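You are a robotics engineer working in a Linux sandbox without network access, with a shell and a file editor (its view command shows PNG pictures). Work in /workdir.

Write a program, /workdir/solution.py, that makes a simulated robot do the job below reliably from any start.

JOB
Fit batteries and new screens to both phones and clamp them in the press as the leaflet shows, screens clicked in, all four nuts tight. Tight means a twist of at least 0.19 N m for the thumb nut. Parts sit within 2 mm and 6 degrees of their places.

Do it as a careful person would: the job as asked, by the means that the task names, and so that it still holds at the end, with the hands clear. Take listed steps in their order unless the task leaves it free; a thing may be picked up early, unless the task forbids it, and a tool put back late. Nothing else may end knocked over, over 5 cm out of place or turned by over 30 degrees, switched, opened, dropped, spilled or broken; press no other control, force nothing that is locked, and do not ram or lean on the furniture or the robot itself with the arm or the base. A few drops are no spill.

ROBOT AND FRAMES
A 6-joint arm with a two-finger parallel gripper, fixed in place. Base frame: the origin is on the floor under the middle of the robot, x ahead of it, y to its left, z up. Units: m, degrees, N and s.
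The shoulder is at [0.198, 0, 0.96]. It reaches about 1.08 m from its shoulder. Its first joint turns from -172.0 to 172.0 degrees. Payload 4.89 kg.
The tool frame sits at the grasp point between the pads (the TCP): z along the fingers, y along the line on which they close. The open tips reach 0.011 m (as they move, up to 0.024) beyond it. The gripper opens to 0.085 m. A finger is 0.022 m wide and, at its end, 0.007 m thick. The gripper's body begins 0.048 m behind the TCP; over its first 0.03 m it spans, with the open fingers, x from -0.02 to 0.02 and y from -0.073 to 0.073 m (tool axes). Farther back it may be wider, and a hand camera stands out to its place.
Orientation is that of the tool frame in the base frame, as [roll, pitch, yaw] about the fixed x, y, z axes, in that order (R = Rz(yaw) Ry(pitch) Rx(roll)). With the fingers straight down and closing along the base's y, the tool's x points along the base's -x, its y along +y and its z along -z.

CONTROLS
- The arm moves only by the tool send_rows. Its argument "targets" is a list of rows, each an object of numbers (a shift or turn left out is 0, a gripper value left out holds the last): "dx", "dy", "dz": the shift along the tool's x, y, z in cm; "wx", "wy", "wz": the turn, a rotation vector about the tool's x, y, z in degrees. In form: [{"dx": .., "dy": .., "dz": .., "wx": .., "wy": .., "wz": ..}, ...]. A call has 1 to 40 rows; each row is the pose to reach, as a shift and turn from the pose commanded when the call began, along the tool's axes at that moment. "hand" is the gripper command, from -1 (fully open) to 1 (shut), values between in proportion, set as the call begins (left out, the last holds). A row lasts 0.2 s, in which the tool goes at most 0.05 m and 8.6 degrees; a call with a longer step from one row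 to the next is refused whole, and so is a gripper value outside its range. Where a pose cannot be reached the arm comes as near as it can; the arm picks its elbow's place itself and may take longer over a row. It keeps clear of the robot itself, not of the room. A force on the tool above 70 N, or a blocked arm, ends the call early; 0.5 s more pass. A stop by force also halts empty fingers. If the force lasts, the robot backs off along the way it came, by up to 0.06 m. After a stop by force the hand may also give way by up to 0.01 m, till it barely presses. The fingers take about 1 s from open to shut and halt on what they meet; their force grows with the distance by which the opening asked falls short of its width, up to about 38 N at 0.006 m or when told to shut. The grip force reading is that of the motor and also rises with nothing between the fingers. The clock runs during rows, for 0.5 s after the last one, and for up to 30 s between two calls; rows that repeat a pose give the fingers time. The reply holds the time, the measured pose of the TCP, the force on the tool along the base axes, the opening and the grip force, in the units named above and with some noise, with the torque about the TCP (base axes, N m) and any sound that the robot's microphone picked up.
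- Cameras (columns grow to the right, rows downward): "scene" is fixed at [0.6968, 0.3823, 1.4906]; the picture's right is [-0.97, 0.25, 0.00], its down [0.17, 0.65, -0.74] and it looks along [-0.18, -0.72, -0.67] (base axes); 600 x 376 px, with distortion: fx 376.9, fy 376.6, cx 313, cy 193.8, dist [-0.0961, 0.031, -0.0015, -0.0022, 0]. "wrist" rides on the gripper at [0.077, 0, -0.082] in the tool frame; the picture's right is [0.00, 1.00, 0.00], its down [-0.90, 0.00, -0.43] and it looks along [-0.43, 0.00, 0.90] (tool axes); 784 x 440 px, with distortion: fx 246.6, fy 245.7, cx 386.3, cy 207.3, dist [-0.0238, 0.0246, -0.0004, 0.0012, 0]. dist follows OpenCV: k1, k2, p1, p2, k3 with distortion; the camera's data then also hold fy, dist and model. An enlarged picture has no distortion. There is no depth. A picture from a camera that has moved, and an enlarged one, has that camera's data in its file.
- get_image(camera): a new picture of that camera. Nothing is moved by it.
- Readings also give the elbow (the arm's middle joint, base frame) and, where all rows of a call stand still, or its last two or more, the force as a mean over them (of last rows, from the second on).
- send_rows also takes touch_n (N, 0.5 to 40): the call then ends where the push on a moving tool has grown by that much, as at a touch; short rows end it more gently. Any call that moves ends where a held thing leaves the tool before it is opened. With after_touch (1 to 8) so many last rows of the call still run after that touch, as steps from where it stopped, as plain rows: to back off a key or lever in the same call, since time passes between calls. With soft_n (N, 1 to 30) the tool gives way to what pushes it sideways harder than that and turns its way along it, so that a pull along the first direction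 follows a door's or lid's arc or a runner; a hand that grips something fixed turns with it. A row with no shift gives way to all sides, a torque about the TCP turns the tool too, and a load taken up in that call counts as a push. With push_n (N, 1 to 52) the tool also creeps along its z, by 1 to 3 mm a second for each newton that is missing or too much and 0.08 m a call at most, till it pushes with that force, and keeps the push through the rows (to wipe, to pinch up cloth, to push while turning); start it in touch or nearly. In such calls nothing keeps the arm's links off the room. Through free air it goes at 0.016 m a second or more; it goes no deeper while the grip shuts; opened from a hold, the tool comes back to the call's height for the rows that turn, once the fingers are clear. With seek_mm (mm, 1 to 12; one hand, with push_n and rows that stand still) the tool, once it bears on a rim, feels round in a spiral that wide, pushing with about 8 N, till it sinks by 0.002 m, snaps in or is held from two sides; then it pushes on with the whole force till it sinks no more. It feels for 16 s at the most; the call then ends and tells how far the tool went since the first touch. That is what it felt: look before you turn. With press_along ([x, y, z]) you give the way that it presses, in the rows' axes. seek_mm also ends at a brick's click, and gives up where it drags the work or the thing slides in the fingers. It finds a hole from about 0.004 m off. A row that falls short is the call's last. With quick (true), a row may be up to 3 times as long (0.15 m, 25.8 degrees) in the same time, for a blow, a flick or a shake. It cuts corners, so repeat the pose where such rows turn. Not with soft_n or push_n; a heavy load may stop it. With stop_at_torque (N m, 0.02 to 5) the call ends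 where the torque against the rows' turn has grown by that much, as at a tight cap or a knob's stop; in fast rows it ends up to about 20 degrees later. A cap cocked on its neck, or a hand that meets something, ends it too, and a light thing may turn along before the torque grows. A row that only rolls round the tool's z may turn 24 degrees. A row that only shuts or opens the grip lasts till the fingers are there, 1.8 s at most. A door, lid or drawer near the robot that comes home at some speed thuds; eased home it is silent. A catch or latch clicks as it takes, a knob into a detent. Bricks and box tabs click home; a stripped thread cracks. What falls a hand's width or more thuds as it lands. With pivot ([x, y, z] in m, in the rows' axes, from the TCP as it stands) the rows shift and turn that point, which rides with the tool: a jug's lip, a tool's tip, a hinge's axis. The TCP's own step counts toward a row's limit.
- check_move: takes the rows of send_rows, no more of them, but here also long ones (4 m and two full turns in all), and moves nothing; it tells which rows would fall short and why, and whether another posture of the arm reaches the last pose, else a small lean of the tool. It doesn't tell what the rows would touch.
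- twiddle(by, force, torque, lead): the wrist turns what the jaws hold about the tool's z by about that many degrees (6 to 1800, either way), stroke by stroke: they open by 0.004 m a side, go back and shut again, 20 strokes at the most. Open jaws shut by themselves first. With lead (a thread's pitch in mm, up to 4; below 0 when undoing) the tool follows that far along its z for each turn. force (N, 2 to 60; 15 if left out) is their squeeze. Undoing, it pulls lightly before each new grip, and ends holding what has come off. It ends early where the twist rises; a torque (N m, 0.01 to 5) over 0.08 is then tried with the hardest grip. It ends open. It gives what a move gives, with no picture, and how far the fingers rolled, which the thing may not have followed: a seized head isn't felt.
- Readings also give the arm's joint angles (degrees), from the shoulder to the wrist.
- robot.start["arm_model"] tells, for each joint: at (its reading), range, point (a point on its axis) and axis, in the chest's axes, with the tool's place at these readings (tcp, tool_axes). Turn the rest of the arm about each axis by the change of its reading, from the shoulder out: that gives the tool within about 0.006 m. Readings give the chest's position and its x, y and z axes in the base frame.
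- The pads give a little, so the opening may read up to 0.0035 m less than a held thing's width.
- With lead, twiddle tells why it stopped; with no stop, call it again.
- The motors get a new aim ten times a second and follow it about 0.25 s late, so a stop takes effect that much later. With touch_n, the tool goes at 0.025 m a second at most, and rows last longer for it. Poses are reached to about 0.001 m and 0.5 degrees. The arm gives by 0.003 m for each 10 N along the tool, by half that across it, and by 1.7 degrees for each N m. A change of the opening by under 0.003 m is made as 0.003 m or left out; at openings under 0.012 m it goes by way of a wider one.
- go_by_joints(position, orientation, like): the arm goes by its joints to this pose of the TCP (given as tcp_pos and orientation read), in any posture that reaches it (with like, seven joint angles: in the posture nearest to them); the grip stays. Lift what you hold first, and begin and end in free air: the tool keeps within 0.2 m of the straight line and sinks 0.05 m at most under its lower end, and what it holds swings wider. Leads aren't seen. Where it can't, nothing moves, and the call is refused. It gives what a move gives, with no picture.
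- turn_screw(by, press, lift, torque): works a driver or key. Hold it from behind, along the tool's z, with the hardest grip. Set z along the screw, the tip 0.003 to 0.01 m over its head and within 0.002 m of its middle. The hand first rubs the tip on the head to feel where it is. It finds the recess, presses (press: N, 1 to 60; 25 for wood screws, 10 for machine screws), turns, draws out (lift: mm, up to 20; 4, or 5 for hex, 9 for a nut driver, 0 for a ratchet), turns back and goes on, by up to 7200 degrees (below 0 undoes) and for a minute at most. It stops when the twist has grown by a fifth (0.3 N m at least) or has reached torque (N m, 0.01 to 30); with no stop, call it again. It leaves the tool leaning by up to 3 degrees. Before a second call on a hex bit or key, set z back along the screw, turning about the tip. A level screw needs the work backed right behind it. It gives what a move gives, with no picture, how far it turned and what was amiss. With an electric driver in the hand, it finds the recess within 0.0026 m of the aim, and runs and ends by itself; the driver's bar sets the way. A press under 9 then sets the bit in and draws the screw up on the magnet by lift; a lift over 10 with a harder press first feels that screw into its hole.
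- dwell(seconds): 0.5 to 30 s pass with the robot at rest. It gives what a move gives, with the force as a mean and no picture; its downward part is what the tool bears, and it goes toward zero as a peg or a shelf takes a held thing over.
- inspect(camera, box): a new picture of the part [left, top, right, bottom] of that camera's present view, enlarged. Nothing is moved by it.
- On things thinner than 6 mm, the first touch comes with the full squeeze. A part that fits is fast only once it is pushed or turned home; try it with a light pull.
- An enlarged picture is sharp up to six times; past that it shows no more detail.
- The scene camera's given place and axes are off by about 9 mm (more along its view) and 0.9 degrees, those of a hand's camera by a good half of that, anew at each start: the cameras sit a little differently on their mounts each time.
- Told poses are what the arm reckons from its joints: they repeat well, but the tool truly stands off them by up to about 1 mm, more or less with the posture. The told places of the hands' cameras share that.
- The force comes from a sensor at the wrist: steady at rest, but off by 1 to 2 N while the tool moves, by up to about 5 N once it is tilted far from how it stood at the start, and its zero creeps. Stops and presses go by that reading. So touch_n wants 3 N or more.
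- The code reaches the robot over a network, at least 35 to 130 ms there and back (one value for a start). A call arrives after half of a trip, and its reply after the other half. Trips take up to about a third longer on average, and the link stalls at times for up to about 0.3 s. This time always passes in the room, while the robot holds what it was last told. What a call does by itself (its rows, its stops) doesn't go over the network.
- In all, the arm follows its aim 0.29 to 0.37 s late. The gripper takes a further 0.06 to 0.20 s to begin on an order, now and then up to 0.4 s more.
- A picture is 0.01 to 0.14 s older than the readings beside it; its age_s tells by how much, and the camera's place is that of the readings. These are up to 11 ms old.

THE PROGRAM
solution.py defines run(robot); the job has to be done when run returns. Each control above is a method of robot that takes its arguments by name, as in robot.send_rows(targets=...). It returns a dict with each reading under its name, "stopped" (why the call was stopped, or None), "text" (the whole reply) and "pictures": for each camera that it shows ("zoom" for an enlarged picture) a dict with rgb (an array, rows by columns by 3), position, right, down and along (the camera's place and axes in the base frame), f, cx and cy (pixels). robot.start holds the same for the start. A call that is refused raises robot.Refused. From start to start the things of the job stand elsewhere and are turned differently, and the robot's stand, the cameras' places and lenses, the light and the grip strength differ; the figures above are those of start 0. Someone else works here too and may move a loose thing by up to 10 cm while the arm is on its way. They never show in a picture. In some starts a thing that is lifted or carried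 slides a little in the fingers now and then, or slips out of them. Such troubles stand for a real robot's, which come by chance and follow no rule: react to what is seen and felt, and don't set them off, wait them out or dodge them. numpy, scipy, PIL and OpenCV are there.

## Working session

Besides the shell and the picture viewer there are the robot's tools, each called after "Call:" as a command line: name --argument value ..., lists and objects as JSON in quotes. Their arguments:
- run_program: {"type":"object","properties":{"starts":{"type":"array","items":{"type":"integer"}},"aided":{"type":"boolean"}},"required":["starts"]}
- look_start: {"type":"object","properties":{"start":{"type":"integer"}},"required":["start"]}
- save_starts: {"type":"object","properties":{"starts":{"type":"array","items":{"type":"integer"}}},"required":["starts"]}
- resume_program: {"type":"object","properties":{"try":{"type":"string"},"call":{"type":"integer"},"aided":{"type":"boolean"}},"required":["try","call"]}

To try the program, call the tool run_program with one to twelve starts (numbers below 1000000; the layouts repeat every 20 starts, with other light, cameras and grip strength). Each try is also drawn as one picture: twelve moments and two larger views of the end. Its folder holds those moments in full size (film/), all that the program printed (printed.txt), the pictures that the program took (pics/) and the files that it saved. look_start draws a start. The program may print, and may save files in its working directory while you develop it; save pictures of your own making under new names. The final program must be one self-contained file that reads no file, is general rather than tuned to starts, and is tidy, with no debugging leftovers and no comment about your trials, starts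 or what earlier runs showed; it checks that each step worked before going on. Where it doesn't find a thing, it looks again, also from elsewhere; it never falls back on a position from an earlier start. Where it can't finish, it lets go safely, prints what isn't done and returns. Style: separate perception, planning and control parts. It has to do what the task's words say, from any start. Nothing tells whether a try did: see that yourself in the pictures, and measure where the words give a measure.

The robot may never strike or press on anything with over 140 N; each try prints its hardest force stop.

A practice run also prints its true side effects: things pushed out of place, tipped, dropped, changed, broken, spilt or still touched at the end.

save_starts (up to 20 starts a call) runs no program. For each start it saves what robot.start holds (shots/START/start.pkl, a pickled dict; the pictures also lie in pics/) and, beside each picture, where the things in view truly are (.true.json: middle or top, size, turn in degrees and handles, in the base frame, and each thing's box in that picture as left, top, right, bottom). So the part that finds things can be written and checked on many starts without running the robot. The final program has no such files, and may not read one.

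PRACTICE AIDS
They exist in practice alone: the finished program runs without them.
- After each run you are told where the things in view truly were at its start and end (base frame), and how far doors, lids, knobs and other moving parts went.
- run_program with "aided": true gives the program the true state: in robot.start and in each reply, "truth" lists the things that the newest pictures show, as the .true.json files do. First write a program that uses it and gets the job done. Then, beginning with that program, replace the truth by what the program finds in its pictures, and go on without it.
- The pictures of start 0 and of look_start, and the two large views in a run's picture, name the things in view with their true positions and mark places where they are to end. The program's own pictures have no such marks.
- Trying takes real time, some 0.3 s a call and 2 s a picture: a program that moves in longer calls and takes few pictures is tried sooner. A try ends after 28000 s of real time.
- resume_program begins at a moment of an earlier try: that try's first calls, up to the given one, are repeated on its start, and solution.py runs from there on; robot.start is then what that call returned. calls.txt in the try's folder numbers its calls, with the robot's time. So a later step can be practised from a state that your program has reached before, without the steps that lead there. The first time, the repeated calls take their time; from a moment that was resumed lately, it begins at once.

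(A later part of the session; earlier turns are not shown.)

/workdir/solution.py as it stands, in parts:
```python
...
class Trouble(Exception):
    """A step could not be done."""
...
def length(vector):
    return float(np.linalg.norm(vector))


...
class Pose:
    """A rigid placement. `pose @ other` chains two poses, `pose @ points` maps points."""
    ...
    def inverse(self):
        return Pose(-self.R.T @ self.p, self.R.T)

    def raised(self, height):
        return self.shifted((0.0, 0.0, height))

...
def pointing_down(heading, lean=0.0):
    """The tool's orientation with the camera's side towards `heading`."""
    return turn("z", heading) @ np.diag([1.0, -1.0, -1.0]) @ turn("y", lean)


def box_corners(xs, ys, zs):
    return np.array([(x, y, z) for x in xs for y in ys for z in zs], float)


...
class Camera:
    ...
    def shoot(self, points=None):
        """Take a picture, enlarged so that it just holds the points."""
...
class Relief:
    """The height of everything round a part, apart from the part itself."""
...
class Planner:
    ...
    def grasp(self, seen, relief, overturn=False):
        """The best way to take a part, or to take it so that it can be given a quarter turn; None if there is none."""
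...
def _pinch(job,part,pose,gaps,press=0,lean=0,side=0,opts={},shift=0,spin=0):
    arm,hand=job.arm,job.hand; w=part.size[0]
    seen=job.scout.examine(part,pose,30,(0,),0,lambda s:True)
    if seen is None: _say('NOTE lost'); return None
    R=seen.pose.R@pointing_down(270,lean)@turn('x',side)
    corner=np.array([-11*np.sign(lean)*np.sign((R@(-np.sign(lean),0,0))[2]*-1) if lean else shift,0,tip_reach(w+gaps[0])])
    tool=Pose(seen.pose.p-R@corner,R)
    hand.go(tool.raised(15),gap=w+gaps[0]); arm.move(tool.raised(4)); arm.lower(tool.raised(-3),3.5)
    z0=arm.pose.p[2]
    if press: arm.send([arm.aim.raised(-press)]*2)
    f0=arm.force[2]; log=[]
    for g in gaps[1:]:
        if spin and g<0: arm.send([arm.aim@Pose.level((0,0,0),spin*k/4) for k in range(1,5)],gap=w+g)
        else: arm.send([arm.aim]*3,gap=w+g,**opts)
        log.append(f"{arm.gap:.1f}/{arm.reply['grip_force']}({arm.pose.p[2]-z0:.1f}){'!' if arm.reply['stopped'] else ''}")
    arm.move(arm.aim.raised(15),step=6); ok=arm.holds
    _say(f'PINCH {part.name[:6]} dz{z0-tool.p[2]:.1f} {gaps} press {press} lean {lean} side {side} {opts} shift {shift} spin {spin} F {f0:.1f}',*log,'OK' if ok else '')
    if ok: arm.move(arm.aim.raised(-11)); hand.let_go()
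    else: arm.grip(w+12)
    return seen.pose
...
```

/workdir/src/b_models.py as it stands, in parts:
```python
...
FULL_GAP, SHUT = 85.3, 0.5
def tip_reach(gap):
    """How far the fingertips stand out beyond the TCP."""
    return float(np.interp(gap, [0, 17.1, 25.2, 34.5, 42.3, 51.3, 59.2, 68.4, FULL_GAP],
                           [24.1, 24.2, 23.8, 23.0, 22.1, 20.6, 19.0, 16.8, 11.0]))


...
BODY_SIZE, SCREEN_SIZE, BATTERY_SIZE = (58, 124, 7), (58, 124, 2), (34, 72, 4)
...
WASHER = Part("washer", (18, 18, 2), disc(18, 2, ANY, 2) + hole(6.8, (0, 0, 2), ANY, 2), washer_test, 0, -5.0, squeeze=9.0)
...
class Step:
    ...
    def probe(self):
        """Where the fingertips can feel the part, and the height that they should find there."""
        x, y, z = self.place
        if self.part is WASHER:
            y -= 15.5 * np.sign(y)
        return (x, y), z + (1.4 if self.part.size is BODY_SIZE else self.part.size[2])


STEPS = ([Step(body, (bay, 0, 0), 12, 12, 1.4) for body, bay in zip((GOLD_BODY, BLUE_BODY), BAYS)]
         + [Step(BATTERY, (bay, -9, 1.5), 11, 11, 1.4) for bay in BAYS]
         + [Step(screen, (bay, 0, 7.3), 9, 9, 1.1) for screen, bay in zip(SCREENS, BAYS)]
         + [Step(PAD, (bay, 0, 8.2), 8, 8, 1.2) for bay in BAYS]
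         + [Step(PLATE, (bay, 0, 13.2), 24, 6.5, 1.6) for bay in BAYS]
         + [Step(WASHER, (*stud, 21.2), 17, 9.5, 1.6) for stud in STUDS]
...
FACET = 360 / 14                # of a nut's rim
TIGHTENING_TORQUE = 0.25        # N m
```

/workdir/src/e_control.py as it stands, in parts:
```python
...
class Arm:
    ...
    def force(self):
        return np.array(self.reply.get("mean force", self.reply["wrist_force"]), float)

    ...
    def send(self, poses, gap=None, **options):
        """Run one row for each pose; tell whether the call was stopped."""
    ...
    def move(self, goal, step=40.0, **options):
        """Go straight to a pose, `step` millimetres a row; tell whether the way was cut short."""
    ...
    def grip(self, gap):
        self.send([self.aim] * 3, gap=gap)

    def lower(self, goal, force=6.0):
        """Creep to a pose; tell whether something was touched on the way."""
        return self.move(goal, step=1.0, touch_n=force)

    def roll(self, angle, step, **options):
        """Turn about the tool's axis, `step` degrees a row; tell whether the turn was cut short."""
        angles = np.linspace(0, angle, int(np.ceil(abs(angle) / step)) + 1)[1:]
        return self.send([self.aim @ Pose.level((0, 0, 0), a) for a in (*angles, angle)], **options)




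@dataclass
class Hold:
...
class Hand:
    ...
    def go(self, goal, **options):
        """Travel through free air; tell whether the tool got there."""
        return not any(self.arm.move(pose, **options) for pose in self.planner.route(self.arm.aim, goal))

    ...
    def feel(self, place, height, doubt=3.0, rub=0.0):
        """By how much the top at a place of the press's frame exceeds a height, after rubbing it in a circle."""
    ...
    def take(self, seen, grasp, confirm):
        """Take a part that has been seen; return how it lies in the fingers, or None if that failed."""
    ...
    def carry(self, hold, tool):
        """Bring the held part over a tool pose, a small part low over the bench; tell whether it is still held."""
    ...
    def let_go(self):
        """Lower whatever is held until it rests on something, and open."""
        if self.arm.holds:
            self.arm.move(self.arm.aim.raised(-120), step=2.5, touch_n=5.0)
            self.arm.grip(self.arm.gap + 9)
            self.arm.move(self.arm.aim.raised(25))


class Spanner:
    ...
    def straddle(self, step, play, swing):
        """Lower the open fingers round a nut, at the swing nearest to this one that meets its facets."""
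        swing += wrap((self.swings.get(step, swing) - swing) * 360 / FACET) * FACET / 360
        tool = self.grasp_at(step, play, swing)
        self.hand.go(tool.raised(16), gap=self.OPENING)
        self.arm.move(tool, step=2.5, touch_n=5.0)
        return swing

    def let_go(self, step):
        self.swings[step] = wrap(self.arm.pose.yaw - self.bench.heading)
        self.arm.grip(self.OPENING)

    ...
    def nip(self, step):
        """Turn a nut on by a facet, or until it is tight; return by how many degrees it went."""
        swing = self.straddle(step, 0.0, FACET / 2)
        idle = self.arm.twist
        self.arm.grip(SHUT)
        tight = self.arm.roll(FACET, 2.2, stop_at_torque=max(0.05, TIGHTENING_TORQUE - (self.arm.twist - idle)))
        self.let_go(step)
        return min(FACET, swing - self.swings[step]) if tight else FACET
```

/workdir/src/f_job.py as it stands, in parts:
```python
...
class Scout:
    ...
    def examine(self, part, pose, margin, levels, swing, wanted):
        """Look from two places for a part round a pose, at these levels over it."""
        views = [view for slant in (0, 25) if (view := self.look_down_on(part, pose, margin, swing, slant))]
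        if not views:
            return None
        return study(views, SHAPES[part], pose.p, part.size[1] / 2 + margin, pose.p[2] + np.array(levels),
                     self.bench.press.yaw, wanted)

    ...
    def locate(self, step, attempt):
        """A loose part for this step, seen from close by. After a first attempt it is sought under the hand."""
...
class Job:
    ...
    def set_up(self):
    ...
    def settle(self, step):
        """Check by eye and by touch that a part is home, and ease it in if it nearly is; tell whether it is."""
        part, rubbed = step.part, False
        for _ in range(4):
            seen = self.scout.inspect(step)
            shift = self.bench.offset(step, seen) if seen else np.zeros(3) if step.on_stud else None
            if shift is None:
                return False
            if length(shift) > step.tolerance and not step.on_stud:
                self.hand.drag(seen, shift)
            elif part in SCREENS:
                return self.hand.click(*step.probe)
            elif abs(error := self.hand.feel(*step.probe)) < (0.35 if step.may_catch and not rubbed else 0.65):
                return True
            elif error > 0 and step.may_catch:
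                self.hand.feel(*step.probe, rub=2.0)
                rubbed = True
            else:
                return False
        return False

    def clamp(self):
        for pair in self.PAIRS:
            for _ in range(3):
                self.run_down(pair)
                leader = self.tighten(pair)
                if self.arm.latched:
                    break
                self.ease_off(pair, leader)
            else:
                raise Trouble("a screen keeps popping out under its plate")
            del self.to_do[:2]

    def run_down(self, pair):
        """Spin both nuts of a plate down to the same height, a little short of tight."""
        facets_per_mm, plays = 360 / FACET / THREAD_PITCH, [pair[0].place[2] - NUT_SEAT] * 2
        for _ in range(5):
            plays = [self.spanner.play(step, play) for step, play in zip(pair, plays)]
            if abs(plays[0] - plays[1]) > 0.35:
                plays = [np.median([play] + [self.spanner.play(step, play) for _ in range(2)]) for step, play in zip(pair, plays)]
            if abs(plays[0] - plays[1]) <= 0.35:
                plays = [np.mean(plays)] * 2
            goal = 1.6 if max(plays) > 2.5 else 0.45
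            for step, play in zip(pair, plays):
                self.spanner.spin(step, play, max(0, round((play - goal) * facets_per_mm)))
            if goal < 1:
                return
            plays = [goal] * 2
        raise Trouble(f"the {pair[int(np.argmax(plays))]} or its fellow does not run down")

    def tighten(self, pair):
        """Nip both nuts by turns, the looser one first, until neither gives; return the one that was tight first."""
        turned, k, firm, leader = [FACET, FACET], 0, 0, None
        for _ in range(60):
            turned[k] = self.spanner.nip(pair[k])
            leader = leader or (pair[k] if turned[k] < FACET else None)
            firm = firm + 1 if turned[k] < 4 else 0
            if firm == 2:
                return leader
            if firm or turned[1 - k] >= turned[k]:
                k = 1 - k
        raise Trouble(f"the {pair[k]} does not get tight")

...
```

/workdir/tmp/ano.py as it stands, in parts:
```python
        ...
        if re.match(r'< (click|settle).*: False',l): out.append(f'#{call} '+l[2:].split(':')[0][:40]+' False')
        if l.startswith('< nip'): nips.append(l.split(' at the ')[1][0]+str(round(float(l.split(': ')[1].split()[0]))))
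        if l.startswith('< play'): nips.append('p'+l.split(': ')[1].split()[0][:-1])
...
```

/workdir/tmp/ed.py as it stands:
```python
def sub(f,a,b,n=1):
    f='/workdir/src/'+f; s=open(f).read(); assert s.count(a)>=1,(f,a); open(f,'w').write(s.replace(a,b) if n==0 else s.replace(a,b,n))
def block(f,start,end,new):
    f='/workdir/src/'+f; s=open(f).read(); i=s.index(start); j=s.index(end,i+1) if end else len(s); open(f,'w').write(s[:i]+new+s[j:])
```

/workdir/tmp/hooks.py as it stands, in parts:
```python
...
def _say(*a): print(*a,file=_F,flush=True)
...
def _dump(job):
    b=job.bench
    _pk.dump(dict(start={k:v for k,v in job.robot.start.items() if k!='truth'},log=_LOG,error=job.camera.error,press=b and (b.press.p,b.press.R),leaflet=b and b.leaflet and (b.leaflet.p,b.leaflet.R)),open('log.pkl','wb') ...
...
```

```bash
cd /workdir && grep -h PINCH runs/025*/trace.txt | cut -c1-190; for d in runs/023*; do echo $d; grep -A8 '^> feel' $d/trace.txt | grep '^< feel' | awk '{printf "%s ", $4}'; echo; done
```

```text
PINCH white  dz0.4 (6, -4) press 0 lean 0 side 0 {} shift 0 spin 0 F 0.8 58.1/18.8(1.4) OK
PINCH white  dz0.1 (6, -2) press 2 lean 0 side 0 {} shift 0 spin 0 F 5.4 58.1/19.8(1.5) OK
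PINCH white  dz-0.1 (5, 2, -1) press 0 lean 0 side 0 {} shift 0 spin 0 F 0.5 59.8/0.0(0.7) 58.1/7.4(1.3) OK
PINCH white  dz0.2 (4, 1, -2) press 0 lean 0 side 0 {} shift 0 spin 0 F 0.9 58.5/0.3(0.8) 58.1/17.8(1.1) OK
PINCH white  dz-0.2 (5, 2, -1) press 2 lean 0 side 0 {} shift 0 spin 0 F 5.6 59.5/1.3(0.7) 58.1/2.2(1.1)! 
PINCH white  dz0.1 (4, 1, -2) press 5 lean 0 side 0 {} shift 0 spin 0 F 14.6 58.1/6.6(1.0)! 58.1/17.5(1.1) OK
PINCH white  dz-0.2 (3.5, 0.5, -2.5) press -0.8 lean 0 side 0 {} shift 0 spin 0 F 0.8 58.5/0.0(0.9) 58.1/16.6(1.0) OK
PINCH white  dz-0.1 (5, 2, -1) press 0 lean 0 side 0 {'push_n': 10} shift 0 spin 0 F 0.9 58.1/3.6(1.2) 58.1/5.8(1.3)! OK
PINCH washer dz0.6 (6, -4) press 0 lean 0 side 0 {} shift 0 spin 0 F 0.1 13.3/0.0(1.9) 
PINCH washer dz-0.2 (6, -2) press 2 lean 0 side 0 {} shift 0 spin 0 F 5.5 16.7/0.9(1.2) 
PINCH washer dz0.7 (5, 2, -1) press 0 lean 0 side 0 {} shift 0 spin 0 F 0.1 20.1/0.2(0.1) 16.7/0.2(1.3) 
PINCH washer dz0.5 (4, 1, -2) press 0 lean 0 side 0 {} shift 0 spin 0 F 0.7 18.4/0.1(0.3) 15.3/0.8(1.9) 
PINCH washer dz0.3 (5, 2, -1) press 2 lean 0 side 0 {} shift 0 spin 0 F 5.1 19.7/0.9(0.1) 15.6/0.0(1.6) 
PINCH washer dz0.1 (4, 1, -2) press 5 lean 0 side 0 {} shift 0 spin 0 F 13.0 18.4/2.6(0.0) 15.0/0.7(1.5) 
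PINCH washer dz0.1 (3.5, 0.5, -2.5) press -0.8 lean 0 side 0 {} shift 0 spin 0 F 0.1 18.0/0.0(1.2) 15.3/0.0(2.0) 
PINCH washer dz0.5 (5, 2, -1) press 0 lean 0 side 0 {'push_n': 10} shift 0 spin 0 F 0.8 20.1/0.2(1.0)! 16.7/0.0(0.3) 
PINCH washer dz0.4 (5, 2, -1) press 0 lean -10 side 0 {} shift 0 spin 0 F 0.2 20.4/0.1(0.1) 17.3/0.0(0.2) 
PINCH washer dz-0.2 (5, 2, -1) press 3 lean -10 side 0 {} shift 0 spin 0 F 7.5 19.0/0.9(0.1) 16.7/4.0(0.2) 
PINCH washer dz0.4 (5, 2, -1) press 0 lean -30 side 0 {} shift 0 spin 0 F 0.5 20.1/0.0(0.1) 16.7/1.6(0.4) 
PINCH washer dz0.5 (5, 2, -1) press 3 lean -30 side 0 {} shift 0 spin 0 F 7.7 19.7/0.5(0.2) 16.3/4.2(0.2) 
PINCH washer dz0.1 (5, 2, -1) press 0 lean 45 side 0 {} shift 0 spin 0 F 2.4 19.7/0.4(0.1) 16.3/0.4(0.2) 
PINCH washer dz0.4 (5, 2, -1) press 3 lean 45 side 0 {} shift 0 spin 0 F 10.2 18.7/2.1(0.0) 16.3/6.5(0.0) OK
PINCH washer dz1.2 (5, 2, -1) press 2 lean 0 side 4 {} shift 0 spin 0 F 5.2 20.1/0.0(-0.1) 17.3/1.3(-0.2) 
PINCH washer dz0.0 (5, 2, -1) press 0 lean 0 side 0 {} shift 8 spin 0 F 0.4 19.7/0.0(0.2) 16.3/0.1(0.3) 
PINCH washer dz-0.2 (5, 2, -1) press 0 lean 0 side 0 {} shift 0 spin 30 F 0.6 19.7/0.3(0.1) 16.7/1.0(0.3) 
PINCH washer dz-0.1 (5, 2, -1) press 10 lean 0 side 0 {} shift 0 spin 0 F 25.3 17.7/3.3(0.1) 17.7/3.8(0.1) 
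PINCH white  dz0.5 (6, -4) press 0 lean 0 side 0 {} shift 0 spin 0 F 0.0 58.1/21.7(1.2) OK
PINCH white  dz0.1 (6, -2) press 2 lean 0 side 0 {} shift 0 spin 0 F 5.3 58.1/18.4(1.5) OK
PINCH white  dz0.2 (5, 2, -1) press 0 lean 0 side 0 {} shift 0 spin 0 F -0.3 60.0/0.1(0.3) 58.1/4.4(1.2)! 
PINCH white  dz0.7 (4, 1, -2) press 0 lean 0 side 0 {} shift 0 spin 0 F 0.2 59.3/0.5(0.4) 58.1/18.6(0.9) 
PINCH white  dz-0.1 (5, 2, -1) press 2 lean 0 side 0 {} shift 0 spin 0 F 5.3 58.5/3.5(1.1) 58.1/4.9(1.2)! OK
PINCH white  dz0.2 (4, 1, -2) press 5 lean 0 side 0 {} shift 0 spin 0 F 15.8 58.1/4.6(0.9) 58.1/18.4(0.9) OK
PINCH white  dz0.4 (3.5, 0.5, -2.5) press -0.8 lean 0 side 0 {} shift 0 spin 0 F -0.3 58.5/0.1(1.1) 56.6/0.2(3.3)! 
PINCH white  dz0.4 (5, 2, -1) press 0 lean 0 side 0 {'push_n': 10} shift 0 spin 0 F 0.1 58.1/7.6(1.2) 58.1/5.9(1.3)! OK
PINCH washer dz0.8 (6, -4) press 0 lean 0 side 0 {} shift 0 spin 0 F -0.3 14.1/0.0(2.0) 
PINCH washer dz0.4 (6, -2) press 2 lean 0 side 0 {} shift 0 spin 0 F 5.8 14.4/0.0(2.1)! 
PINCH washer dz1.2 (5, 2, -1) press 0 lean 0 side 0 {} shift 0 spin 0 F 0.4 20.5/0.4(0.1) 17.5/0.4(1.2) 
PINCH washer dz0.5 (4, 1, -2) press 0 lean 0 side 0 {} shift 0 spin 0 F 0.1 19.4/0.1(0.1) 16.3/0.0(1.7) 
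PINCH washer dz0.8 (5, 2, -1) press 2 lean 0 side 0 {} shift 0 spin 0 F 5.6 19.8/0.0(0.1) 14.4/0.0(2.0) 
PINCH washer dz0.8 (4, 1, -2) press 5 lean 0 side 0 {} shift 0 spin 0 F 13.8 17.9/1.4(0.0) 12.9/0.3(1.9) 
PINCH washer dz-0.2 (3.5, 0.5, -2.5) press -0.8 lean 0 side 0 {} shift 0 spin 0 F -0.2 18.6/0.0(0.8) 15.6/0.4(1.7) 
PINCH washer dz0.6 (5, 2, -1) press 0 lean 0 side 0 {'push_n': 10} shift 0 spin 0 F -0.2 20.9/2.1(0.0) 15.2/2.6(1.4) 
PINCH washer dz0.0 (5, 2, -1) press 0 lean -10 side 0 {} shift 0 spin 0 F 0.7 20.1/0.2(0.2) 17.9/2.3(0.2) 
PINCH washer dz-0.0 (5, 2, -1) press 3 lean -10 side 0 {} shift 0 spin 0 F 8.2 20.9/0.1(0.0) 17.1/5.9(0.1) OK
PINCH washer dz0.3 (5, 2, -1) press 0 lean -30 side 0 {} shift 0 spin 0 F 0.8 20.5/0.2(0.2) 17.1/0.1(0.2) 
PINCH washer dz0.2 (5, 2, -1) press 3 lean -30 side 0 {} shift 0 spin 0 F 7.0 23.6/0.0(0.0) 16.7/4.4(0.1) OK
PINCH washer dz0.1 (5, 2, -1) press 0 lean 45 side 0 {} shift 0 spin 0 F 1.1 20.1/0.2(0.1) 17.1/0.2(0.2) 
PINCH washer dz-0.7 (5, 2, -1) press 3 lean 45 side 0 {} shift 0 spin 0 F 10.0 20.9/0.1(0.0) 16.7/6.3(0.3) OK
PINCH washer dz0.8 (5, 2, -1) press 2 lean 0 side 4 {} shift 0 spin 0 F 5.5 20.9/1.0(-0.1) 16.7/1.0(-0.5) 
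PINCH washer dz0.3 (5, 2, -1) press 0 lean 0 side 0 {} shift 8 spin 0 F -0.2 19.8/0.3(0.1) 16.7/0.4(0.5) 
PINCH washer dz0.7 (5, 2, -1) press 0 lean 0 side 0 {} shift 0 spin 30 F 0.5 20.1/0.6(0.1) 17.1/0.1(0.4) 
PINCH washer dz0.1 (5, 2, -1) press 10 lean 0 side 0 {} shift 0 spin 0 F 26.3 17.9/2.3(1.3) 13.7/1.9(1.7) 
runs/023_start21
-0.64 -0.30 -0.10 0.10 -0.30 -0.10 -0.30 0.00 -0.10 -0.40 -0.50 -0.70 -0.50 -0.80 
runs/023_start23
0.86 -0.00 -0.10 -0.30 0.30 -0.10 0.10 0.10 0.00 -0.50 -0.20 -0.40 -0.40 0.10 0.20 0.00 -0.10 0.00 0.40 0.10 0.00 -0.50 -0.50 0.20 0.30 0.20 0.10 -0.10 -0.10 
runs/023_start26
-1.12 -0.20 -0.20 -0.20 -0.20 0.00 0.00 0.00 3.70 0.60 -0.20 -0.40 -0.40 -0.30 -0.60 -0.10 0.10 -0.10 -0.10 -0.20 -0.00 -0.10 0.10 -0.20 -0.10 0.30 0.20 
runs/023_start31
-3.26 0.20 0.10 0.30 0.40 0.00 0.10 0.30 0.50 0.20 0.30 0.00 -0.30 -0.10 -0.30 0.20 0.00 0.40 0.10 0.20 0.20 0.20 -0.10 0.10 0.20 0.10 0.20 
```

```bash
cd /workdir && grep -A6 '^> nip' runs/023_start26/trace.txt | tail -90 | cut -c1-200; cat tmp/nips.py
```

```text
    #1080 1779.0 send {'touch_n': 5.0} p[ 52.6 -77.9  51.4] F[0.  0.1 0.1] T0.02 gap 34.8/0.0
    #1081 1780.8 send {'hand': 0.99} p[ 51.4 -78.2  51.3] F[1.3 2.4 0.7] T-0.02 gap 24.8/45.9
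    #1082 1784.1 send {'stop_at_torque': 0.21} p[ 51.3 -78.2  51.3] F[1.6 3.5 0.5] T0.04 gap 24.0/46.0
--
> nip nut at the back in the blue bay #1083
    #1084 1786.6 send {'hand': 0.18} p[ 52.  -77.6  80.1] F[ 0.2  0.5 -0.1] T-0.01 gap 35.2/0.0
    #1085 1788.4 send {'hand': 0.18} p[52.3 78.7 79.9] F[0.  0.1 0.2] T0.01 gap 35.2/0.3
    #1086 1789.5 send {'hand': 0.18} p[52.7 77.8 67.5] F[0.1 0.5 0.3] T0.01 gap 35.2/0.0
    #1087 1791.8 send {'touch_n': 5.0} p[52.7 77.9 51.6] F[0.3 0.6 0.1] T0.02 gap 35.2/0.1
    #1088 1793.6 send {'hand': 0.99} p[51.3 77.6 51. ] F[1.2 2.7 0.8] T-0.02 gap 25.3/46.1 | thumb  [-0. -0. 20.] t0
    #1089 1796.9 send {'stop_at_torque': 0.21} p[51.1 77.7 51. ] F[1.3 3.6 0.4] T0.05 gap 24.0/46.1 | thumb  [-0. -0. 20.] t0
--
> nip nut at the front in the blue bay #1090
    #1091 1799.7 send {'hand': 0.18} p[51.9 78.  80. ] F[ 0.   0.8 -0.4] T-0.02 gap 35.2/0.1
    #1092 1801.4 send {'hand': 0.18} p[ 51.8 -78.   80.1] F[-0.1  0.   0.3] T0.0 gap 35.2/0.0
    #1093 1802.5 send {'hand': 0.18} p[ 51.6 -77.7  66.9] F[0.2 0.3 0.1] T0.02 gap 35.2/0.0
    #1094 1804.8 send {'touch_n': 5.0} p[ 51.7 -77.6  51. ] F[-0.1  0.5  0.6] T0.03 gap 35.2/0.1
    #1095 1806.7 send {'hand': 0.99} p[ 51.2 -77.7  51.1] F[0.7 1.7 0.6] T0.03 gap 26.0/45.5
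    #1096 1810.0 send {'stop_at_torque': 0.25} p[ 51.3 -77.6  51. ] F[2.  4.1 0.7] T0.03 gap 26.0/46.0
--
> nip nut at the back in the blue bay #1097
    #1098 1813.0 send {'hand': 0.18} p[ 52.3 -78.4  79.8] F[-0.6  0.8  0. ] T0.01 gap 34.8/0.0
    #1099 1814.6 send {'hand': 0.18} p[52.2 78.  80.1] F[-0.4  0.4 -0.1] T-0.02 gap 34.8/0.0
    #1100 1815.8 send {'hand': 0.18} p[52.3 78.  67.4] F[0.  0.5 0.4] T0.02 gap 34.8/0.1
    #1101 1818.0 send {'touch_n': 5.0} p[52.2 78.3 51.6] F[0.2 0.4 0.6] T0.01 gap 34.8/0.0
    #1102 1819.7 send {'hand': 0.99} p[51.3 78.2 51.6] F[1.3 2.3 0.8] T0.02 gap 26.0/45.5 | thumb  [ 0. -0. 20.] t0
    #1103 1823.0 send {'stop_at_torque': 0.26} p[51.4 78.3 51.6] F[1.3 3.1 0.9] T0.06 gap 26.0/45.4 | thumb  [ 0. -0. 21.] t0
--
> nip nut at the front in the blue bay #1104
    #1105 1825.8 send {'hand': 0.18} p[52.4 77.8 79.4] F[-0.2  0.9 -0.1] T0.01 gap 34.8/0.1
    #1106 1827.5 send {'hand': 0.18} p[ 51.8 -77.9  79.8] F[0.4 0.4 0.5] T0.01 gap 34.8/0.0
    #1107 1828.6 send {'hand': 0.18} p[ 52.2 -78.4  67. ] F[0.5 0.6 0.5] T0.01 gap 34.8/0.0
    #1108 1830.8 send {'touch_n': 5.0} p[ 51.8 -77.9  51.2] F[0.  0.6 0. ] T0.01 gap 34.8/0.0
    #1109 1832.7 send {'hand': 0.99} p[ 51.3 -78.   51.3] F[1.3 2.3 0.6] T-0.02 gap 24.8/45.6
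    #1110 1836.0 send {'stop_at_torque': 0.22} p[ 51.3 -77.9  51. ] F[1.7 3.8 0.7] T0.06 gap 24.0/45.4
--
> nip nut at the back in the blue bay #1111
    #1112 1839.2 send {'hand': 0.18} p[ 52.  -77.4  79.6] F[-0.6  0.7 -0.3] T0.0 gap 35.2/0.1
    #1113 1841.1 send {'hand': 0.18} p[52.  78.4 80. ] F[-0.4  0.4 -0.1] T0.0 gap 35.2/0.1
    #1114 1842.2 send {'hand': 0.18} p[52.5 77.5 67.1] F[0.2 0.1 0.3] T0.01 gap 35.2/0.1
    #1115 1844.6 send {'touch_n': 5.0} p[52.3 77.9 51.2] F[-0.3  0.7  0. ] T0.01 gap 35.2/0.1
    #1116 1846.3 send {'hand': 0.99} p[51.3 77.6 51.5] F[1.3 2.5 0.8] T-0.02 gap 25.3/45.6 | thumb  [-0. -0. 21.] t0
    #1117 1850.3 send {'stop_at_torque': 0.22} p[51.2 77.6 51.5] F[0.9 3.  0.1] T0.19 gap 24.0/46.0 | thumb  [-0. -0. 21.] t0
--
> nip nut at the front in the blue bay #1118
    #1119 1853.2 send {'hand': 0.18} p[52.  77.9 80.1] F[ 0.1  0.9 -0.1] T-0.01 gap 35.2/0.1
    #1120 1854.9 send {'hand': 0.18} p[ 52.3 -78.4  79.4] F[-0.2  0.5  0.3] T0.01 gap 35.2/0.0
    #1121 1855.9 send {'hand': 0.18} p[ 52.4 -78.2  67.5] F[-0.4  0.3  0.2] T0.01 gap 35.2/0.0
    #1122 1858.2 send {'touch_n': 5.0} p[ 52.3 -78.2  51.6] F[-0.1  0.3  0.3] T0.02 gap 35.2/0.0
    #1123 1859.9 send {'hand': 0.99} p[ 51.3 -78.2  50.7] F[1.4 2.3 0.9] T0.12 gap 26.0/46.0
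    #1124 1864.0 send {'stop_at_torque': 0.35} p[ 51.3 -77.9  50.6] F[1.4 3.2 0.4] T0.24 gap 26.0/45.7
--
> nip nut at the back in the blue bay #1125
    #1126 1866.5 send {'hand': 0.18} p[ 51.3 -77.9  80.2] F[ 0.2  0.6 -0.8] T-0.01 gap 34.8/0.1
    #1127 1868.2 send {'hand': 0.18} p[51.5 78.4 79.5] F[-0.6  1.   0.4] T0.0 gap 34.8/0.1
    #1128 1869.3 send {'hand': 0.18} p[52.2 77.5 67.2] F[-0.1  0.4  0.6] T0.01 gap 34.8/0.1
    #1129 1871.5 send {'touch_n': 5.0} p[52.2 77.8 51. ] F[-0.2  1.   0.2] T0.03 gap 34.8/0.1
    #1130 1873.4 send {'hand': 0.99} p[51.3 77.3 51.4] F[1.1 2.6 0.4] T0.1 gap 26.0/45.4 | thumb  [-0. -0. 21.] t0
    #1131 1876.9 send {'stop_at_torque': 0.32} p[51.2 77.5 51.4] F[0.9 0.5 0.2] T-0.17 gap 25.5/45.7 !! stopped in row 9: the torque grew by the amount asked; the commanded pose is now the measured on
--
> nip nut at the front in the blue bay #1132
    #1133 1879.4 send {'hand': 0.18} p[51.4 77.7 79.7] F[0.2 0.2 0.1] T-0.01 gap 34.5/0.1
    #1134 1881.1 send {'hand': 0.18} p[ 53.  -78.7  80.1] F[-0.1  0.4 -0.3] T0.01 gap 34.5/0.1
    #1135 1882.2 send {'hand': 0.18} p[ 51.6 -77.4  67.3] F[0.  0.2 0.8] T0.03 gap 34.5/0.0
    #1136 1884.5 send {'touch_n': 5.0} p[ 51.5 -77.5  51.5] F[0.3 0.5 0.6] T0.01 gap 34.5/0.0
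    #1137 1886.3 send {'hand': 0.99} p[ 51.  -77.5  51.6] F[0.9 1.7 0.7] T0.06 gap 24.0/46.2
    #1138 1888.1 send {'stop_at_torque': 0.3} p[ 51.2 -77.7  51.6] F[0.9 1.6 0.7] T-0.15 gap 24.0/46.2 !! stopped in row 4: the torque grew by the amount asked; the commanded pose is now the measured 
--
> nip nut at the back in the blue bay #1139
    #1140 1890.7 send {'hand': 0.18} p[ 51.1 -77.9  80.2] F[-0.1  0.5 -0.4] T-0.01 gap 35.2/0.0
    #1141 1892.4 send {'hand': 0.18} p[51.4 78.3 79.7] F[0.3 0.6 0.5] T0.01 gap 35.2/0.1
    #1142 1893.4 send {'hand': 0.18} p[51.4 78.3 68.1] F[-0.2  0.1  0.2] T0.01 gap 35.2/0.1
    #1143 1895.7 send {'touch_n': 5.0} p[51.3 78.  50.9] F[0.  0.8 0.5] T0.01 gap 35.2/0.0
    #1144 1897.4 send {'hand': 0.99} p[51.1 78.  51.1] F[0.4 1.3 0.8] T-0.05 gap 25.3/46.0 | thumb  [ 0. -0. 21.] t0
    #1145 1899.2 send {'stop_at_torque': 0.19} p[51.1 78.  51.1] F[ 0.1  0.  -0.2] T-0.25 gap 24.0/46.4 !! stopped in row 6: the torque grew by the amount asked; the commanded pose is now the measured
--
> nip nut at the back in the blue bay #1146
    #1147 1902.0 send {'hand': 0.18} p[52.  78.3 67.2] F[ 0.   0.2 -0.4] T0.0 gap 35.2/0.0
    #1148 1904.2 send {'touch_n': 5.0} p[52.1 78.4 50.9] F[0.  0.  0.2] T0.01 gap 35.2/0.1
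    #1149 1906.1 send {'hand': 0.99} p[51.3 78.2 51. ] F[1.  1.9 0.7] T-0.05 gap 24.0/45.5 | thumb  [ 0. -0. 21.] t0
    #1150 1907.1 send {'stop_at_torque': 0.19} p[51.3 78.2 51. ] F[0.2 1.1 0.9] T-0.27 gap 24.0/45.6 !! stopped in row 2: the torque grew by the amount asked; the commanded pose is now the measured on
    #1151 1908.8 send {'hand': 0.18} p[51.3 78.2 51. ] F[-0.1  0.5  0.5] T0.0 gap 35.2/0.1
< nip nut at the back in the blue bay: 0.40 (10s)
> nip nut at the front in the blue bay #1151
    #1152 1909.9 send {'hand': 0.18} p[51.2 77.5 79.6] F[0.  0.6 0. ] T-0.01 gap 35.2/0.1
    #1153 1911.6 send {'hand': 0.18} p[ 53.2 -78.4  80.3] F[0.3 0.5 0.2] T0.0 gap 35.2/0.0
    #1154 1912.6 send {'hand': 0.18} p[ 51.8 -77.9  66.7] F[-0.1  0.7  0.7] T0.01 gap 35.2/0.0
    #1155 1915.0 send {'touch_n': 5.0} p[ 52.2 -77.5  51.8] F[-0.1  0.2  0.2] T0.02 gap 35.2/0.0
    #1156 1916.9 send {'hand': 0.99} p[ 51.3 -77.9  51.8] F[1.3 2.3 0.5] T-0.04 gap 24.0/46.3
    #1157 1917.9 send {'stop_at_torque': 0.19} p[ 51.3 -77.9  51.8] F[0.3 0.6 0.3] T-0.18 gap 24.0/46.0 !! stopped in row 3: the torque grew by the amount asked; the commanded pose is now the measured
import sys,re
L=open(sys.argv[1]+'/trace.txt').read().split('\n'); row=[]; last=[]
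for l in L:
    if l.startswith('> nip'): row=[l.split(' at the ')[1][0]]; last=[]
    elif row and l.startswith('    #'):
        m=re.search(r"send (\{.*\}) p\[(.*?)\] F\[(.*?)\] T(\S+) gap (\S+)(.*)",l); last.append(m)
    elif l.startswith('< nip'):
        idle,gr,ro,op=last[-4:]; t=float(l.split(': ')[1].split()[0])
        if t<25.6 or abs(float(ro[4]))>0.07 or abs(float(gr[4]))>0.07:
            print(row[0],f"turn {t:.1f} idle {idle[4]} grip {gr[4]} {gr[5]} thr {ro[1][19:-1]} end {ro[4]} {ro[5]} F[{ro[3]}]",re.sub(r'.*row (\d+).*',r'row \1',ro[6]) if 'row' in ro[6] else '', 'HEARD' if any('heard' in x[6] for x in last) else '')
        else: print(row[0],end=' ')
        row=[]
    elif l.startswith('< tighten'): print('-----')
```

```bash
cd /workdir && ls runs/023_start26; tail -5 runs/023_start26/calls.txt | cut -c1-200; cat runs/023_start26/printed.txt | tail -5; for d in runs/023_start{23,26,31}; do python3 tmp/nips.py $d; done 2>&1 | cut -c1-170
```

```text
calls.txt
film
film.png
log.pkl
pics
printed.txt
solution.py
trace.txt
1156 1916.9 s send_rows
1157 1917.9 s send_rows
1158 1919.4 s send_rows
1159 1921.1 s send_rows
1160 1922.7 s send_rows
0 left; wall 2071 latched True
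f b f b f b f turn 25.0 idle 0.0 grip 0.01 26.0/38.8 thr 0.26 end -0.01 26.0/38.2 F[-0.6  0.4  1.1] row 13 
b turn 25.7 idle 0.0 grip 0.06 26.0/39.0 thr 0.31 end 0.19 26.0/38.8 F[-1.8 -2.7  0.3]  
b turn 5.0 idle 0.01 grip -0.07 24.7/38.3 thr 0.17 end -0.18 23.9/38.5 F[-0.3  1.3  1.2] row 5 
f turn 4.4 idle 0.01 grip -0.12 24.7/38.8 thr 0.12 end -0.19 23.9/38.6 F[-0.6  2.1  1.1] row 4 
b turn 25.7 idle 0.01 grip 0.01 23.9/38.6 thr 0.25 end 0.15 23.9/38.7 F[-1.6 -2.8  0.3]  
b turn 25.7 idle 0.01 grip -0.01 26.0/38.6 thr 0.23 end 0.21 26.0/39.4 F[-2.2 -2.1  0.3]  
b turn 1.6 idle 0.0 grip -0.15 24.4/38.9 thr 0.1 end -0.21 23.9/39.2 F[ 0.3 -0.1  0.2] row 3 
f turn 4.1 idle -0.01 grip -0.1 23.9/38.5 thr 0.16 end -0.19 23.9/38.8 F[0.2 1.5 0.7] row 3 
f turn 25.7 idle 0.01 grip 0.05 23.9/38.7 thr 0.29 end 0.23 23.9/39.2 F[-2.1 -1.3  0.2]  
f turn 6.6 idle 0.0 grip 0.03 26.0/39.4 thr 0.28 end -0.23 26.0/38.8 F[-0.9  0.2  0.5] row 4 
f turn 4.6 idle 0.02 grip -0.11 24.7/39.1 thr 0.12 end -0.27 23.9/39.1 F[1.  0.1 0.4] row 4 
f turn 0.4 idle 0.0 grip -0.08 23.9/38.9 thr 0.17 end -0.25 23.9/38.8 F[0.2 1.  0.1] row 3 
b turn 4.1 idle -0.01 grip 0.04 23.9/38.8 thr 0.3 end -0.23 23.9/38.5 F[-0.1 -0.1  0.2] row 3 
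b turn 0.5 idle 0.0 grip -0.05 23.9/38.4 thr 0.2 end -0.25 23.9/38.1 F[-1.1  0.9  0.7] row 3 
f turn 1.4 idle 0.01 grip -0.07 23.9/39.2 thr 0.17 end -0.27 23.9/38.8 F[-0.1  0.5  0.4] row 3 
-----
f b f b f b f b f b f b f b f b f b f turn 25.7 idle 0.01 grip 0.0 26.0/39.4 thr 0.24 end 0.09 26.0/38.4 F[-2.3 -2.5  0.9]  
b turn 25.7 idle -0.01 grip -0.01 26.0/38.8 thr 0.25 end 0.09 26.0/38.7 F[-1.9 -2.9  0.8]  
f b f turn 25.7 idle -0.01 grip 0.0 26.0/39.1 thr 0.26 end 0.15 26.0/39.1 F[-2.9 -2.7  1.4]  
b turn 0.8 idle -0.03 grip 0.01 26.0/39.0 thr 0.29 end -0.23 26.0/39.0 F[0.1 0.4 1.4] row 3 
f turn 6.5 idle -0.01 grip -0.17 24.7/38.5 thr 0.09 end -0.38 23.9/38.6 F[-0.6  0.1  1.2] row 5 
f turn 0.5 idle 0.0 grip -0.12 23.9/38.2 thr 0.13 end -0.32 23.9/39.1 F[-0.3  0.6  1.1] row 3 
b turn 25.7 idle -0.03 grip -0.01 26.0/38.6 thr 0.27 end 0.15 23.9/39.1 F[-2.5 -3.7  0.9]  
b turn 25.7 idle -0.01 grip 0.11 26.0/38.6 thr 0.37 end 0.06 24.4/38.9 F[-3.3 -4.1  1. ]  
b turn 0.8 idle 0.01 grip -0.02 26.0/39.0 thr 0.22 end -0.25 26.0/38.6 F[-0.4  0.8  1.3] row 3 
f turn 0.7 idle 0.01 grip -0.01 23.9/39.3 thr 0.23 end -0.19 23.9/38.9 F[0.2 0.8 1.1] row 3 
-----
f b f b f b f b f b f b f b f b f turn 10.2 idle 0.01 grip -0.03 24.8/45.8 thr 0.21 end -0.22 24.0/45.0 F[0.8 0.5 0.2] row 7 
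b turn 25.7 idle 0.02 grip 0.01 26.0/45.6 thr 0.24 end 0.17 26.0/45.6 F[2.2 4.3 0.1]  
b turn 6.9 idle 0.03 grip -0.07 25.3/46.1 thr 0.15 end -0.18 24.0/46.3 F[1.1 0.  0.1] row 5 
f turn 4.6 idle 0.02 grip 0.02 24.0/46.3 thr 0.25 end -0.14 24.0/46.0 F[0.8 1.  0.4] row 3 
b turn 2.2 idle 0.03 grip 0.01 24.0/45.6 thr 0.23 end -0.17 24.0/46.0 F[-0.2 -0.1  0.6] row 3 
f turn 1.7 idle 0.02 grip 0.03 26.0/45.7 thr 0.26 end -0.2 26.0/45.8 F[0.2 0.7 0. ] row 3 
-----
f b f b f b f b f b f b f b turn 25.7 idle 0.01 grip -0.02 25.3/45.6 thr 0.22 end 0.19 24.0/46.0 F[0.9 3.  0.1]  
f turn 25.7 idle 0.02 grip 0.12 26.0/46.0 thr 0.35 end 0.24 26.0/45.7 F[1.4 3.2 0.4]  
b turn 13.9 idle 0.03 grip 0.1 26.0/45.4 thr 0.32 end -0.17 25.5/45.7 F[0.9 0.5 0.2] row 9 
f turn 5.8 idle 0.01 grip 0.06 24.0/46.2 thr 0.3 end -0.15 24.0/46.2 F[0.9 1.6 0.7] row 4 
b turn 9.0 idle 0.01 grip -0.05 25.3/46.0 thr 0.19 end -0.25 24.0/46.4 F[ 0.1  0.  -0.2] row 6 
b turn 0.4 idle 0.01 grip -0.05 24.0/45.5 thr 0.19 end -0.27 24.0/45.6 F[0.2 1.1 0.9] row 2 
f turn 1.0 idle 0.02 grip -0.04 24.0/46.3 thr 0.19 end -0.18 24.0/46.0 F[0.3 0.6 0.3] row 3 
-----
f turn 25.7 idle 0.05 grip 0.0 25.2/38.4 thr 0.2 end 0.11 24.4/37.9 F[-0.1 -0.6  0.2]  
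b f turn 25.7 idle 0.03 grip 0.02 26.0/37.7 thr 0.24 end 0.25 26.0/37.9 F[ 1.6 -0.8  0.3]  
b turn 25.7 idle 0.03 grip 0.11 26.0/37.5 thr 0.33 end 0.24 26.0/38.1 F[ 1.8 -0.2  0. ]  
f turn 3.2 idle 0.03 grip 0.01 24.4/37.8 thr 0.23 end -0.13 24.1/38.1 F[-0.5  0.3  0.6] row 4 
b turn 5.5 idle 0.06 grip -0.08 24.9/37.4 thr 0.11 end -0.15 24.1/37.7 F[ 0.5 -1.5 -0.5] row 5 
b turn 0.7 idle 0.03 grip -0.04 24.1/38.1 thr 0.18 end -0.13 24.1/38.4 F[ 0.7  1.  -0.2] row 3 
f turn 8.1 idle 0.04 grip 0.0 24.1/38.0 thr 0.21 end 0.09 24.4/37.7 F[-0.1 -0.3  0. ] row 6 
f turn 25.7 idle 0.04 grip 0.19 24.4/37.8 thr 0.4 end 0.33 24.9/37.8 F[0.3 2.7 1.1]  
f turn 1.1 idle 0.04 grip 0.0 26.0/37.9 thr 0.21 end -0.2 26.0/38.5 F[ 0.1 -0.2 -0.1] row 2 
b turn 0.8 idle 0.04 grip 0.01 24.1/37.4 thr 0.22 end -0.19 24.1/38.1 F[0.2 0.  0.1] row 3 
-----
f turn 25.7 idle 0.05 grip 0.07 24.9/38.0 thr 0.27 end 0.08 24.9/37.5 F[-0.1 -0.5 -0.3]  
b turn 25.7 idle 0.04 grip 0.07 24.9/38.1 thr 0.28 end 0.09 24.9/37.9 F[-0.2 -0.2 -0.2]  
f turn 25.7 idle 0.07 grip 0.06 26.0/38.2 thr 0.24 end 0.08 26.0/38.4 F[-0.1  0.1 -0.2]  
b turn 25.7 idle 0.06 grip 0.06 26.0/38.0 thr 0.25 end 0.1 26.0/38.6 F[-0.1  0.1  0.1]  
f turn 25.7 idle 0.05 grip 0.05 24.1/37.8 thr 0.25 end 0.09 24.1/38.0 F[ 0.  -0.1  0. ]  
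b turn 25.7 idle 0.05 grip 0.04 24.1/37.6 thr 0.24 end 0.08 24.1/37.6 F[-0.2  0.1  0.1]  
f turn 25.7 idle 0.05 grip 0.05 26.0/37.7 thr 0.25 end 0.09 26.0/37.4 F[-0.2  0.  -0.3]  
b turn 25.7 idle 0.06 grip 0.06 26.0/38.0 thr 0.25 end 0.09 26.0/37.8 F[ 0.2  0.2 -0.1]  
f turn 25.7 idle 0.06 grip 0.01 24.9/37.9 thr 0.2 end 0.11 24.4/37.5 F[0.1 0.4 0.2]  
b turn 25.7 idle 0.06 grip 0.04 24.9/37.5 thr 0.23 end 0.12 24.4/37.6 F[-0.3 -0.1 -0.2]  
f turn 25.7 idle 0.05 grip 0.07 26.0/38.3 thr 0.27 end 0.1 26.0/37.6 F[-0.3  0.  -0.3]  
b turn 20.3 idle 0.05 grip 0.06 26.0/37.5 thr 0.26 end -0.18 25.5/37.8 F[-0.1  0.1 -0.2] row 12 
f turn 7.2 idle 0.05 grip -0.07 25.2/37.9 thr 0.13 end -0.2 24.1/37.6 F[-0.1  0.1 -0.1] row 6 
b turn 11.4 idle 0.06 grip 0.08 25.2/37.7 thr 0.27 end -0.2 24.1/38.0 F[ 0.1  0.5 -0.2] row 7 
b turn 0.1 idle 0.06 grip 0.01 24.1/37.7 thr 0.2 end -0.2 24.1/37.8 F[0.2 0.3 0.4] row 2 
f turn 4.8 idle 0.04 grip 0.06 24.1/37.8 thr 0.27 end -0.23 24.1/37.7 F[-1.1  0.1 -0.2] row 3 
f turn 0.6 idle 0.05 grip 0.05 24.1/38.0 thr 0.25 end -0.23 24.1/37.6 F[-0.3  0.1  0.1] row 3 
b turn 0.7 idle 0.04 grip -0.02 24.1/37.8 thr 0.19 end -0.24 24.1/37.7 F[ 0.4  0.  -0.2] row 2 
-----
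```

```bash
cd /workdir/tmp && cat > e1.py <<'EOF'
from ed import *
block('b_models.py','        x, y, z = self.place\n','\n\nSTEPS =','''        x, y, z = self.place
        if self.part is WASHER:
            return (x, y - 15.5 * np.sign(y)), z + 1.6
        return (x, y), z + (1.4 if self.part.size is BODY_SIZE else self.part.size[2])
''')
sub('b_models.py',"TIGHTENING_TORQUE = 0.25        # N m\n","TIGHTENING_TORQUE = 0.25        # N m, at which a turn is stopped\nPROOF_TORQUE = 0.21             # N m, that a tight nut bears at rest\n")
block('f_job.py','            elif abs(error := self.hand.feel','    def clamp','''            elif -0.8 < (error := self.hand.feel(*step.probe)) < (0.35 if step.may_catch and not rubbed else 0.7):
                return True
            elif error > 0 and step.may_catch:
                self.hand.feel(*step.probe, rub=2.0)
                rubbed = True
            elif abs(error) > 1.3:
                return False
        return False

''')
sub('f_job.py',"goal = 1.6 if max(plays) > 2.5 else 0.45","goal = 1.6 if max(plays) > 2.5 else 0.6")
block('f_job.py','        turned, k, firm, leader =','        raise Trouble(f"the {pair[k]} does not','''        turned, proof, k, leader = [FACET, FACET], [0, 0], 0, None
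        for _ in range(70):
            turned[k], twist = self.spanner.nip(pair[k])
            leader = leader or (pair[k] if turned[k] < FACET else None)
            if turned[k] < 4:
                proof[k] += 3 if twist > PROOF_TORQUE else 1
                k = 1 - k if proof[1 - k] < 3 else k
            else:
                proof = [0, 0]
                k = 1 - k if turned[1 - k] >= turned[k] else k
            if min(proof) >= 3:
                return leader
''')
block('e_control.py','        """Turn a nut on by a facet',None,'''        """Turn a nut on by a facet, or until it is tight; return by how many degrees it went and the twist that it bore."""
        swing = self.straddle(step, 0.0, FACET / 2)
        idle = self.arm.twist
        self.arm.grip(SHUT)
        tight = self.arm.roll(FACET, 2.2, stop_at_torque=max(0.05, TIGHTENING_TORQUE - (self.arm.twist - idle)))
        twist = self.arm.twist - idle
        self.let_go(step)
        return min(FACET, swing - self.swings[step]) if tight else FACET, twist


''')
sub('e_control.py','for a in (*angles, angle)], **options)\n\n\n\n\n','for a in (*angles, angle)], **options)\n\n\n')
EOF
python3 e1.py; sed -i "s/nips.append(l.split(' at the ')\[1\]\[0\]+str(round(float(l.split(': ')\[1\].split()\[0\]))))/v=[float(x) for x in re.findall(r'-?[0-9.]+',l.split(': ')[1].split(']')[0])]; nips.append(l.split(' at the ')[1][0]+str(round(v[0]))+(f'\/{v[1]*100:.0f}' if v[0]<25 else ''))/" ano.py; grep -n nip ano.py
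cat > exp4.py <<'EOF'
def _pinch(job,part,pose,gaps,press=0,lean=0,past=0):
    arm,hand=job.arm,job.hand; w=part.size[0]
    seen=job.scout.examine(part,pose,30,(0,),0,lambda s:True)
    if seen is None: _say('NOTE lost'); return None
    R=seen.pose.R@pointing_down(270,lean)
    sx=1 if R[2,0]<0 else -1
    tool=Pose(seen.pose.p-R@np.array([(11-past)*sx,0,tip_reach(w+gaps[0])]),R)
    hand.go(tool.raised(15),gap=w+gaps[0]); arm.move(tool.raised(4)); arm.lower(tool.raised(-3),3.5)
    z0=arm.pose.p[2]
    if press: arm.send([arm.aim.raised(-press)]*2)
    f0=arm.force[2]; log=[]
    for g in gaps[1:]:
        arm.grip(w+g)
        log.append(f"{arm.gap:.1f}/{arm.reply['grip_force']}({arm.pose.p[2]-z0:.1f}){'!' if arm.reply['stopped'] else ''}")
    arm.move(arm.aim.raised(15),step=6); log.append(f"up {arm.gap:.1f}/{arm.reply['grip_force']}")
    arm.grip(w-9); log.append(f"sq {arm.gap:.1f}/{arm.reply['grip_force']}"); ok=arm.holds
    job.camera.shoot(arm.pose@box_corners((-22,22),(-18,18),(10,26)))
    t=[t for t in _S[0].truth if 'washer' in t['name']]; t=min(t,key=lambda t:length(1000*np.array(t['centre'])-arm.pose.p))
    _say(f'PINCH dz{z0-tool.p[2]:.1f} {gaps} press {press} lean {lean} past {past} F {f0:.1f}',*log,'OK' if ok else '',(arm.pose.inverse()@(1000*np.array(t['centre']))).round(0),t.get('tilt'))
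    if ok: arm.move(arm.aim.raised(-9)); hand.let_go()
    else: arm.grip(w+12)
    return seen.pose
def run(robot):
    job=Job(robot)
    try:
        job.set_up(); P=job.bench.press
        step,spot=STEPS[10],(0,-160,-14)
        part=step.part; seen=job.scout.locate(step,0)
        hold=job.hand.take(seen,job.planner.grasp(seen,Relief(job.bench,seen,seen.view)),True)
        pose=P@Pose(spot); tool=pose@hold.pose.inverse(); job.hand.carry(hold,tool); job.arm.move(tool.raised(10)); job.hand.let_go()
        V=[dict(gaps=g,lean=l,press=p) for l in (-15,15,-28,28) for g,p in (((6,3,0,-3),3),((6,3,0,-3,-6),3),((6,3,0,-3),6))]
        V+=[dict(gaps=(6,3,0,-3),lean=l,press=4,past=p) for l in (-15,28) for p in (-1.5,1.5)]
        for v in V: pose=_pinch(job,part,pose,**v) or pose
    except Exception as e:
        _say(_tb.format_exc()); print('CRASH',repr(e))
    finally: _dump(job)
EOF
cd .. && ./build.sh tmp/hooks.py tmp/exp4.py && python3 -c "import ast;ast.parse(open('solution.py').read())"
```

```text
4:    out=[]; cur=''; nm=0; L=open(d+'/trace.txt').read().split('\n'); call=''; nb=0; nips=[]
22:        if l.startswith('< nip'): v=[float(x) for x in re.findall(r'-?[0-9.]+',l.split(': ')[1].split(']')[0])]; nips.append(l.split(' at the ')[1][0]+str(round(v[0]))+(f'/{v[1]*100:.0f}' if v[0]<25 else ''))
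23:        if l.startswith('< play'): nips.append('p'+l.split(': ')[1].split()[0][:-1])
24:        if l.startswith('< tighten'): nips.append('|')
28:    if nips: print('   ',re.sub(r'((?:[fb]26 ){3,})',lambda m:f"{len(m.group(1))//4}x26 ",' '.join(nips)))
```

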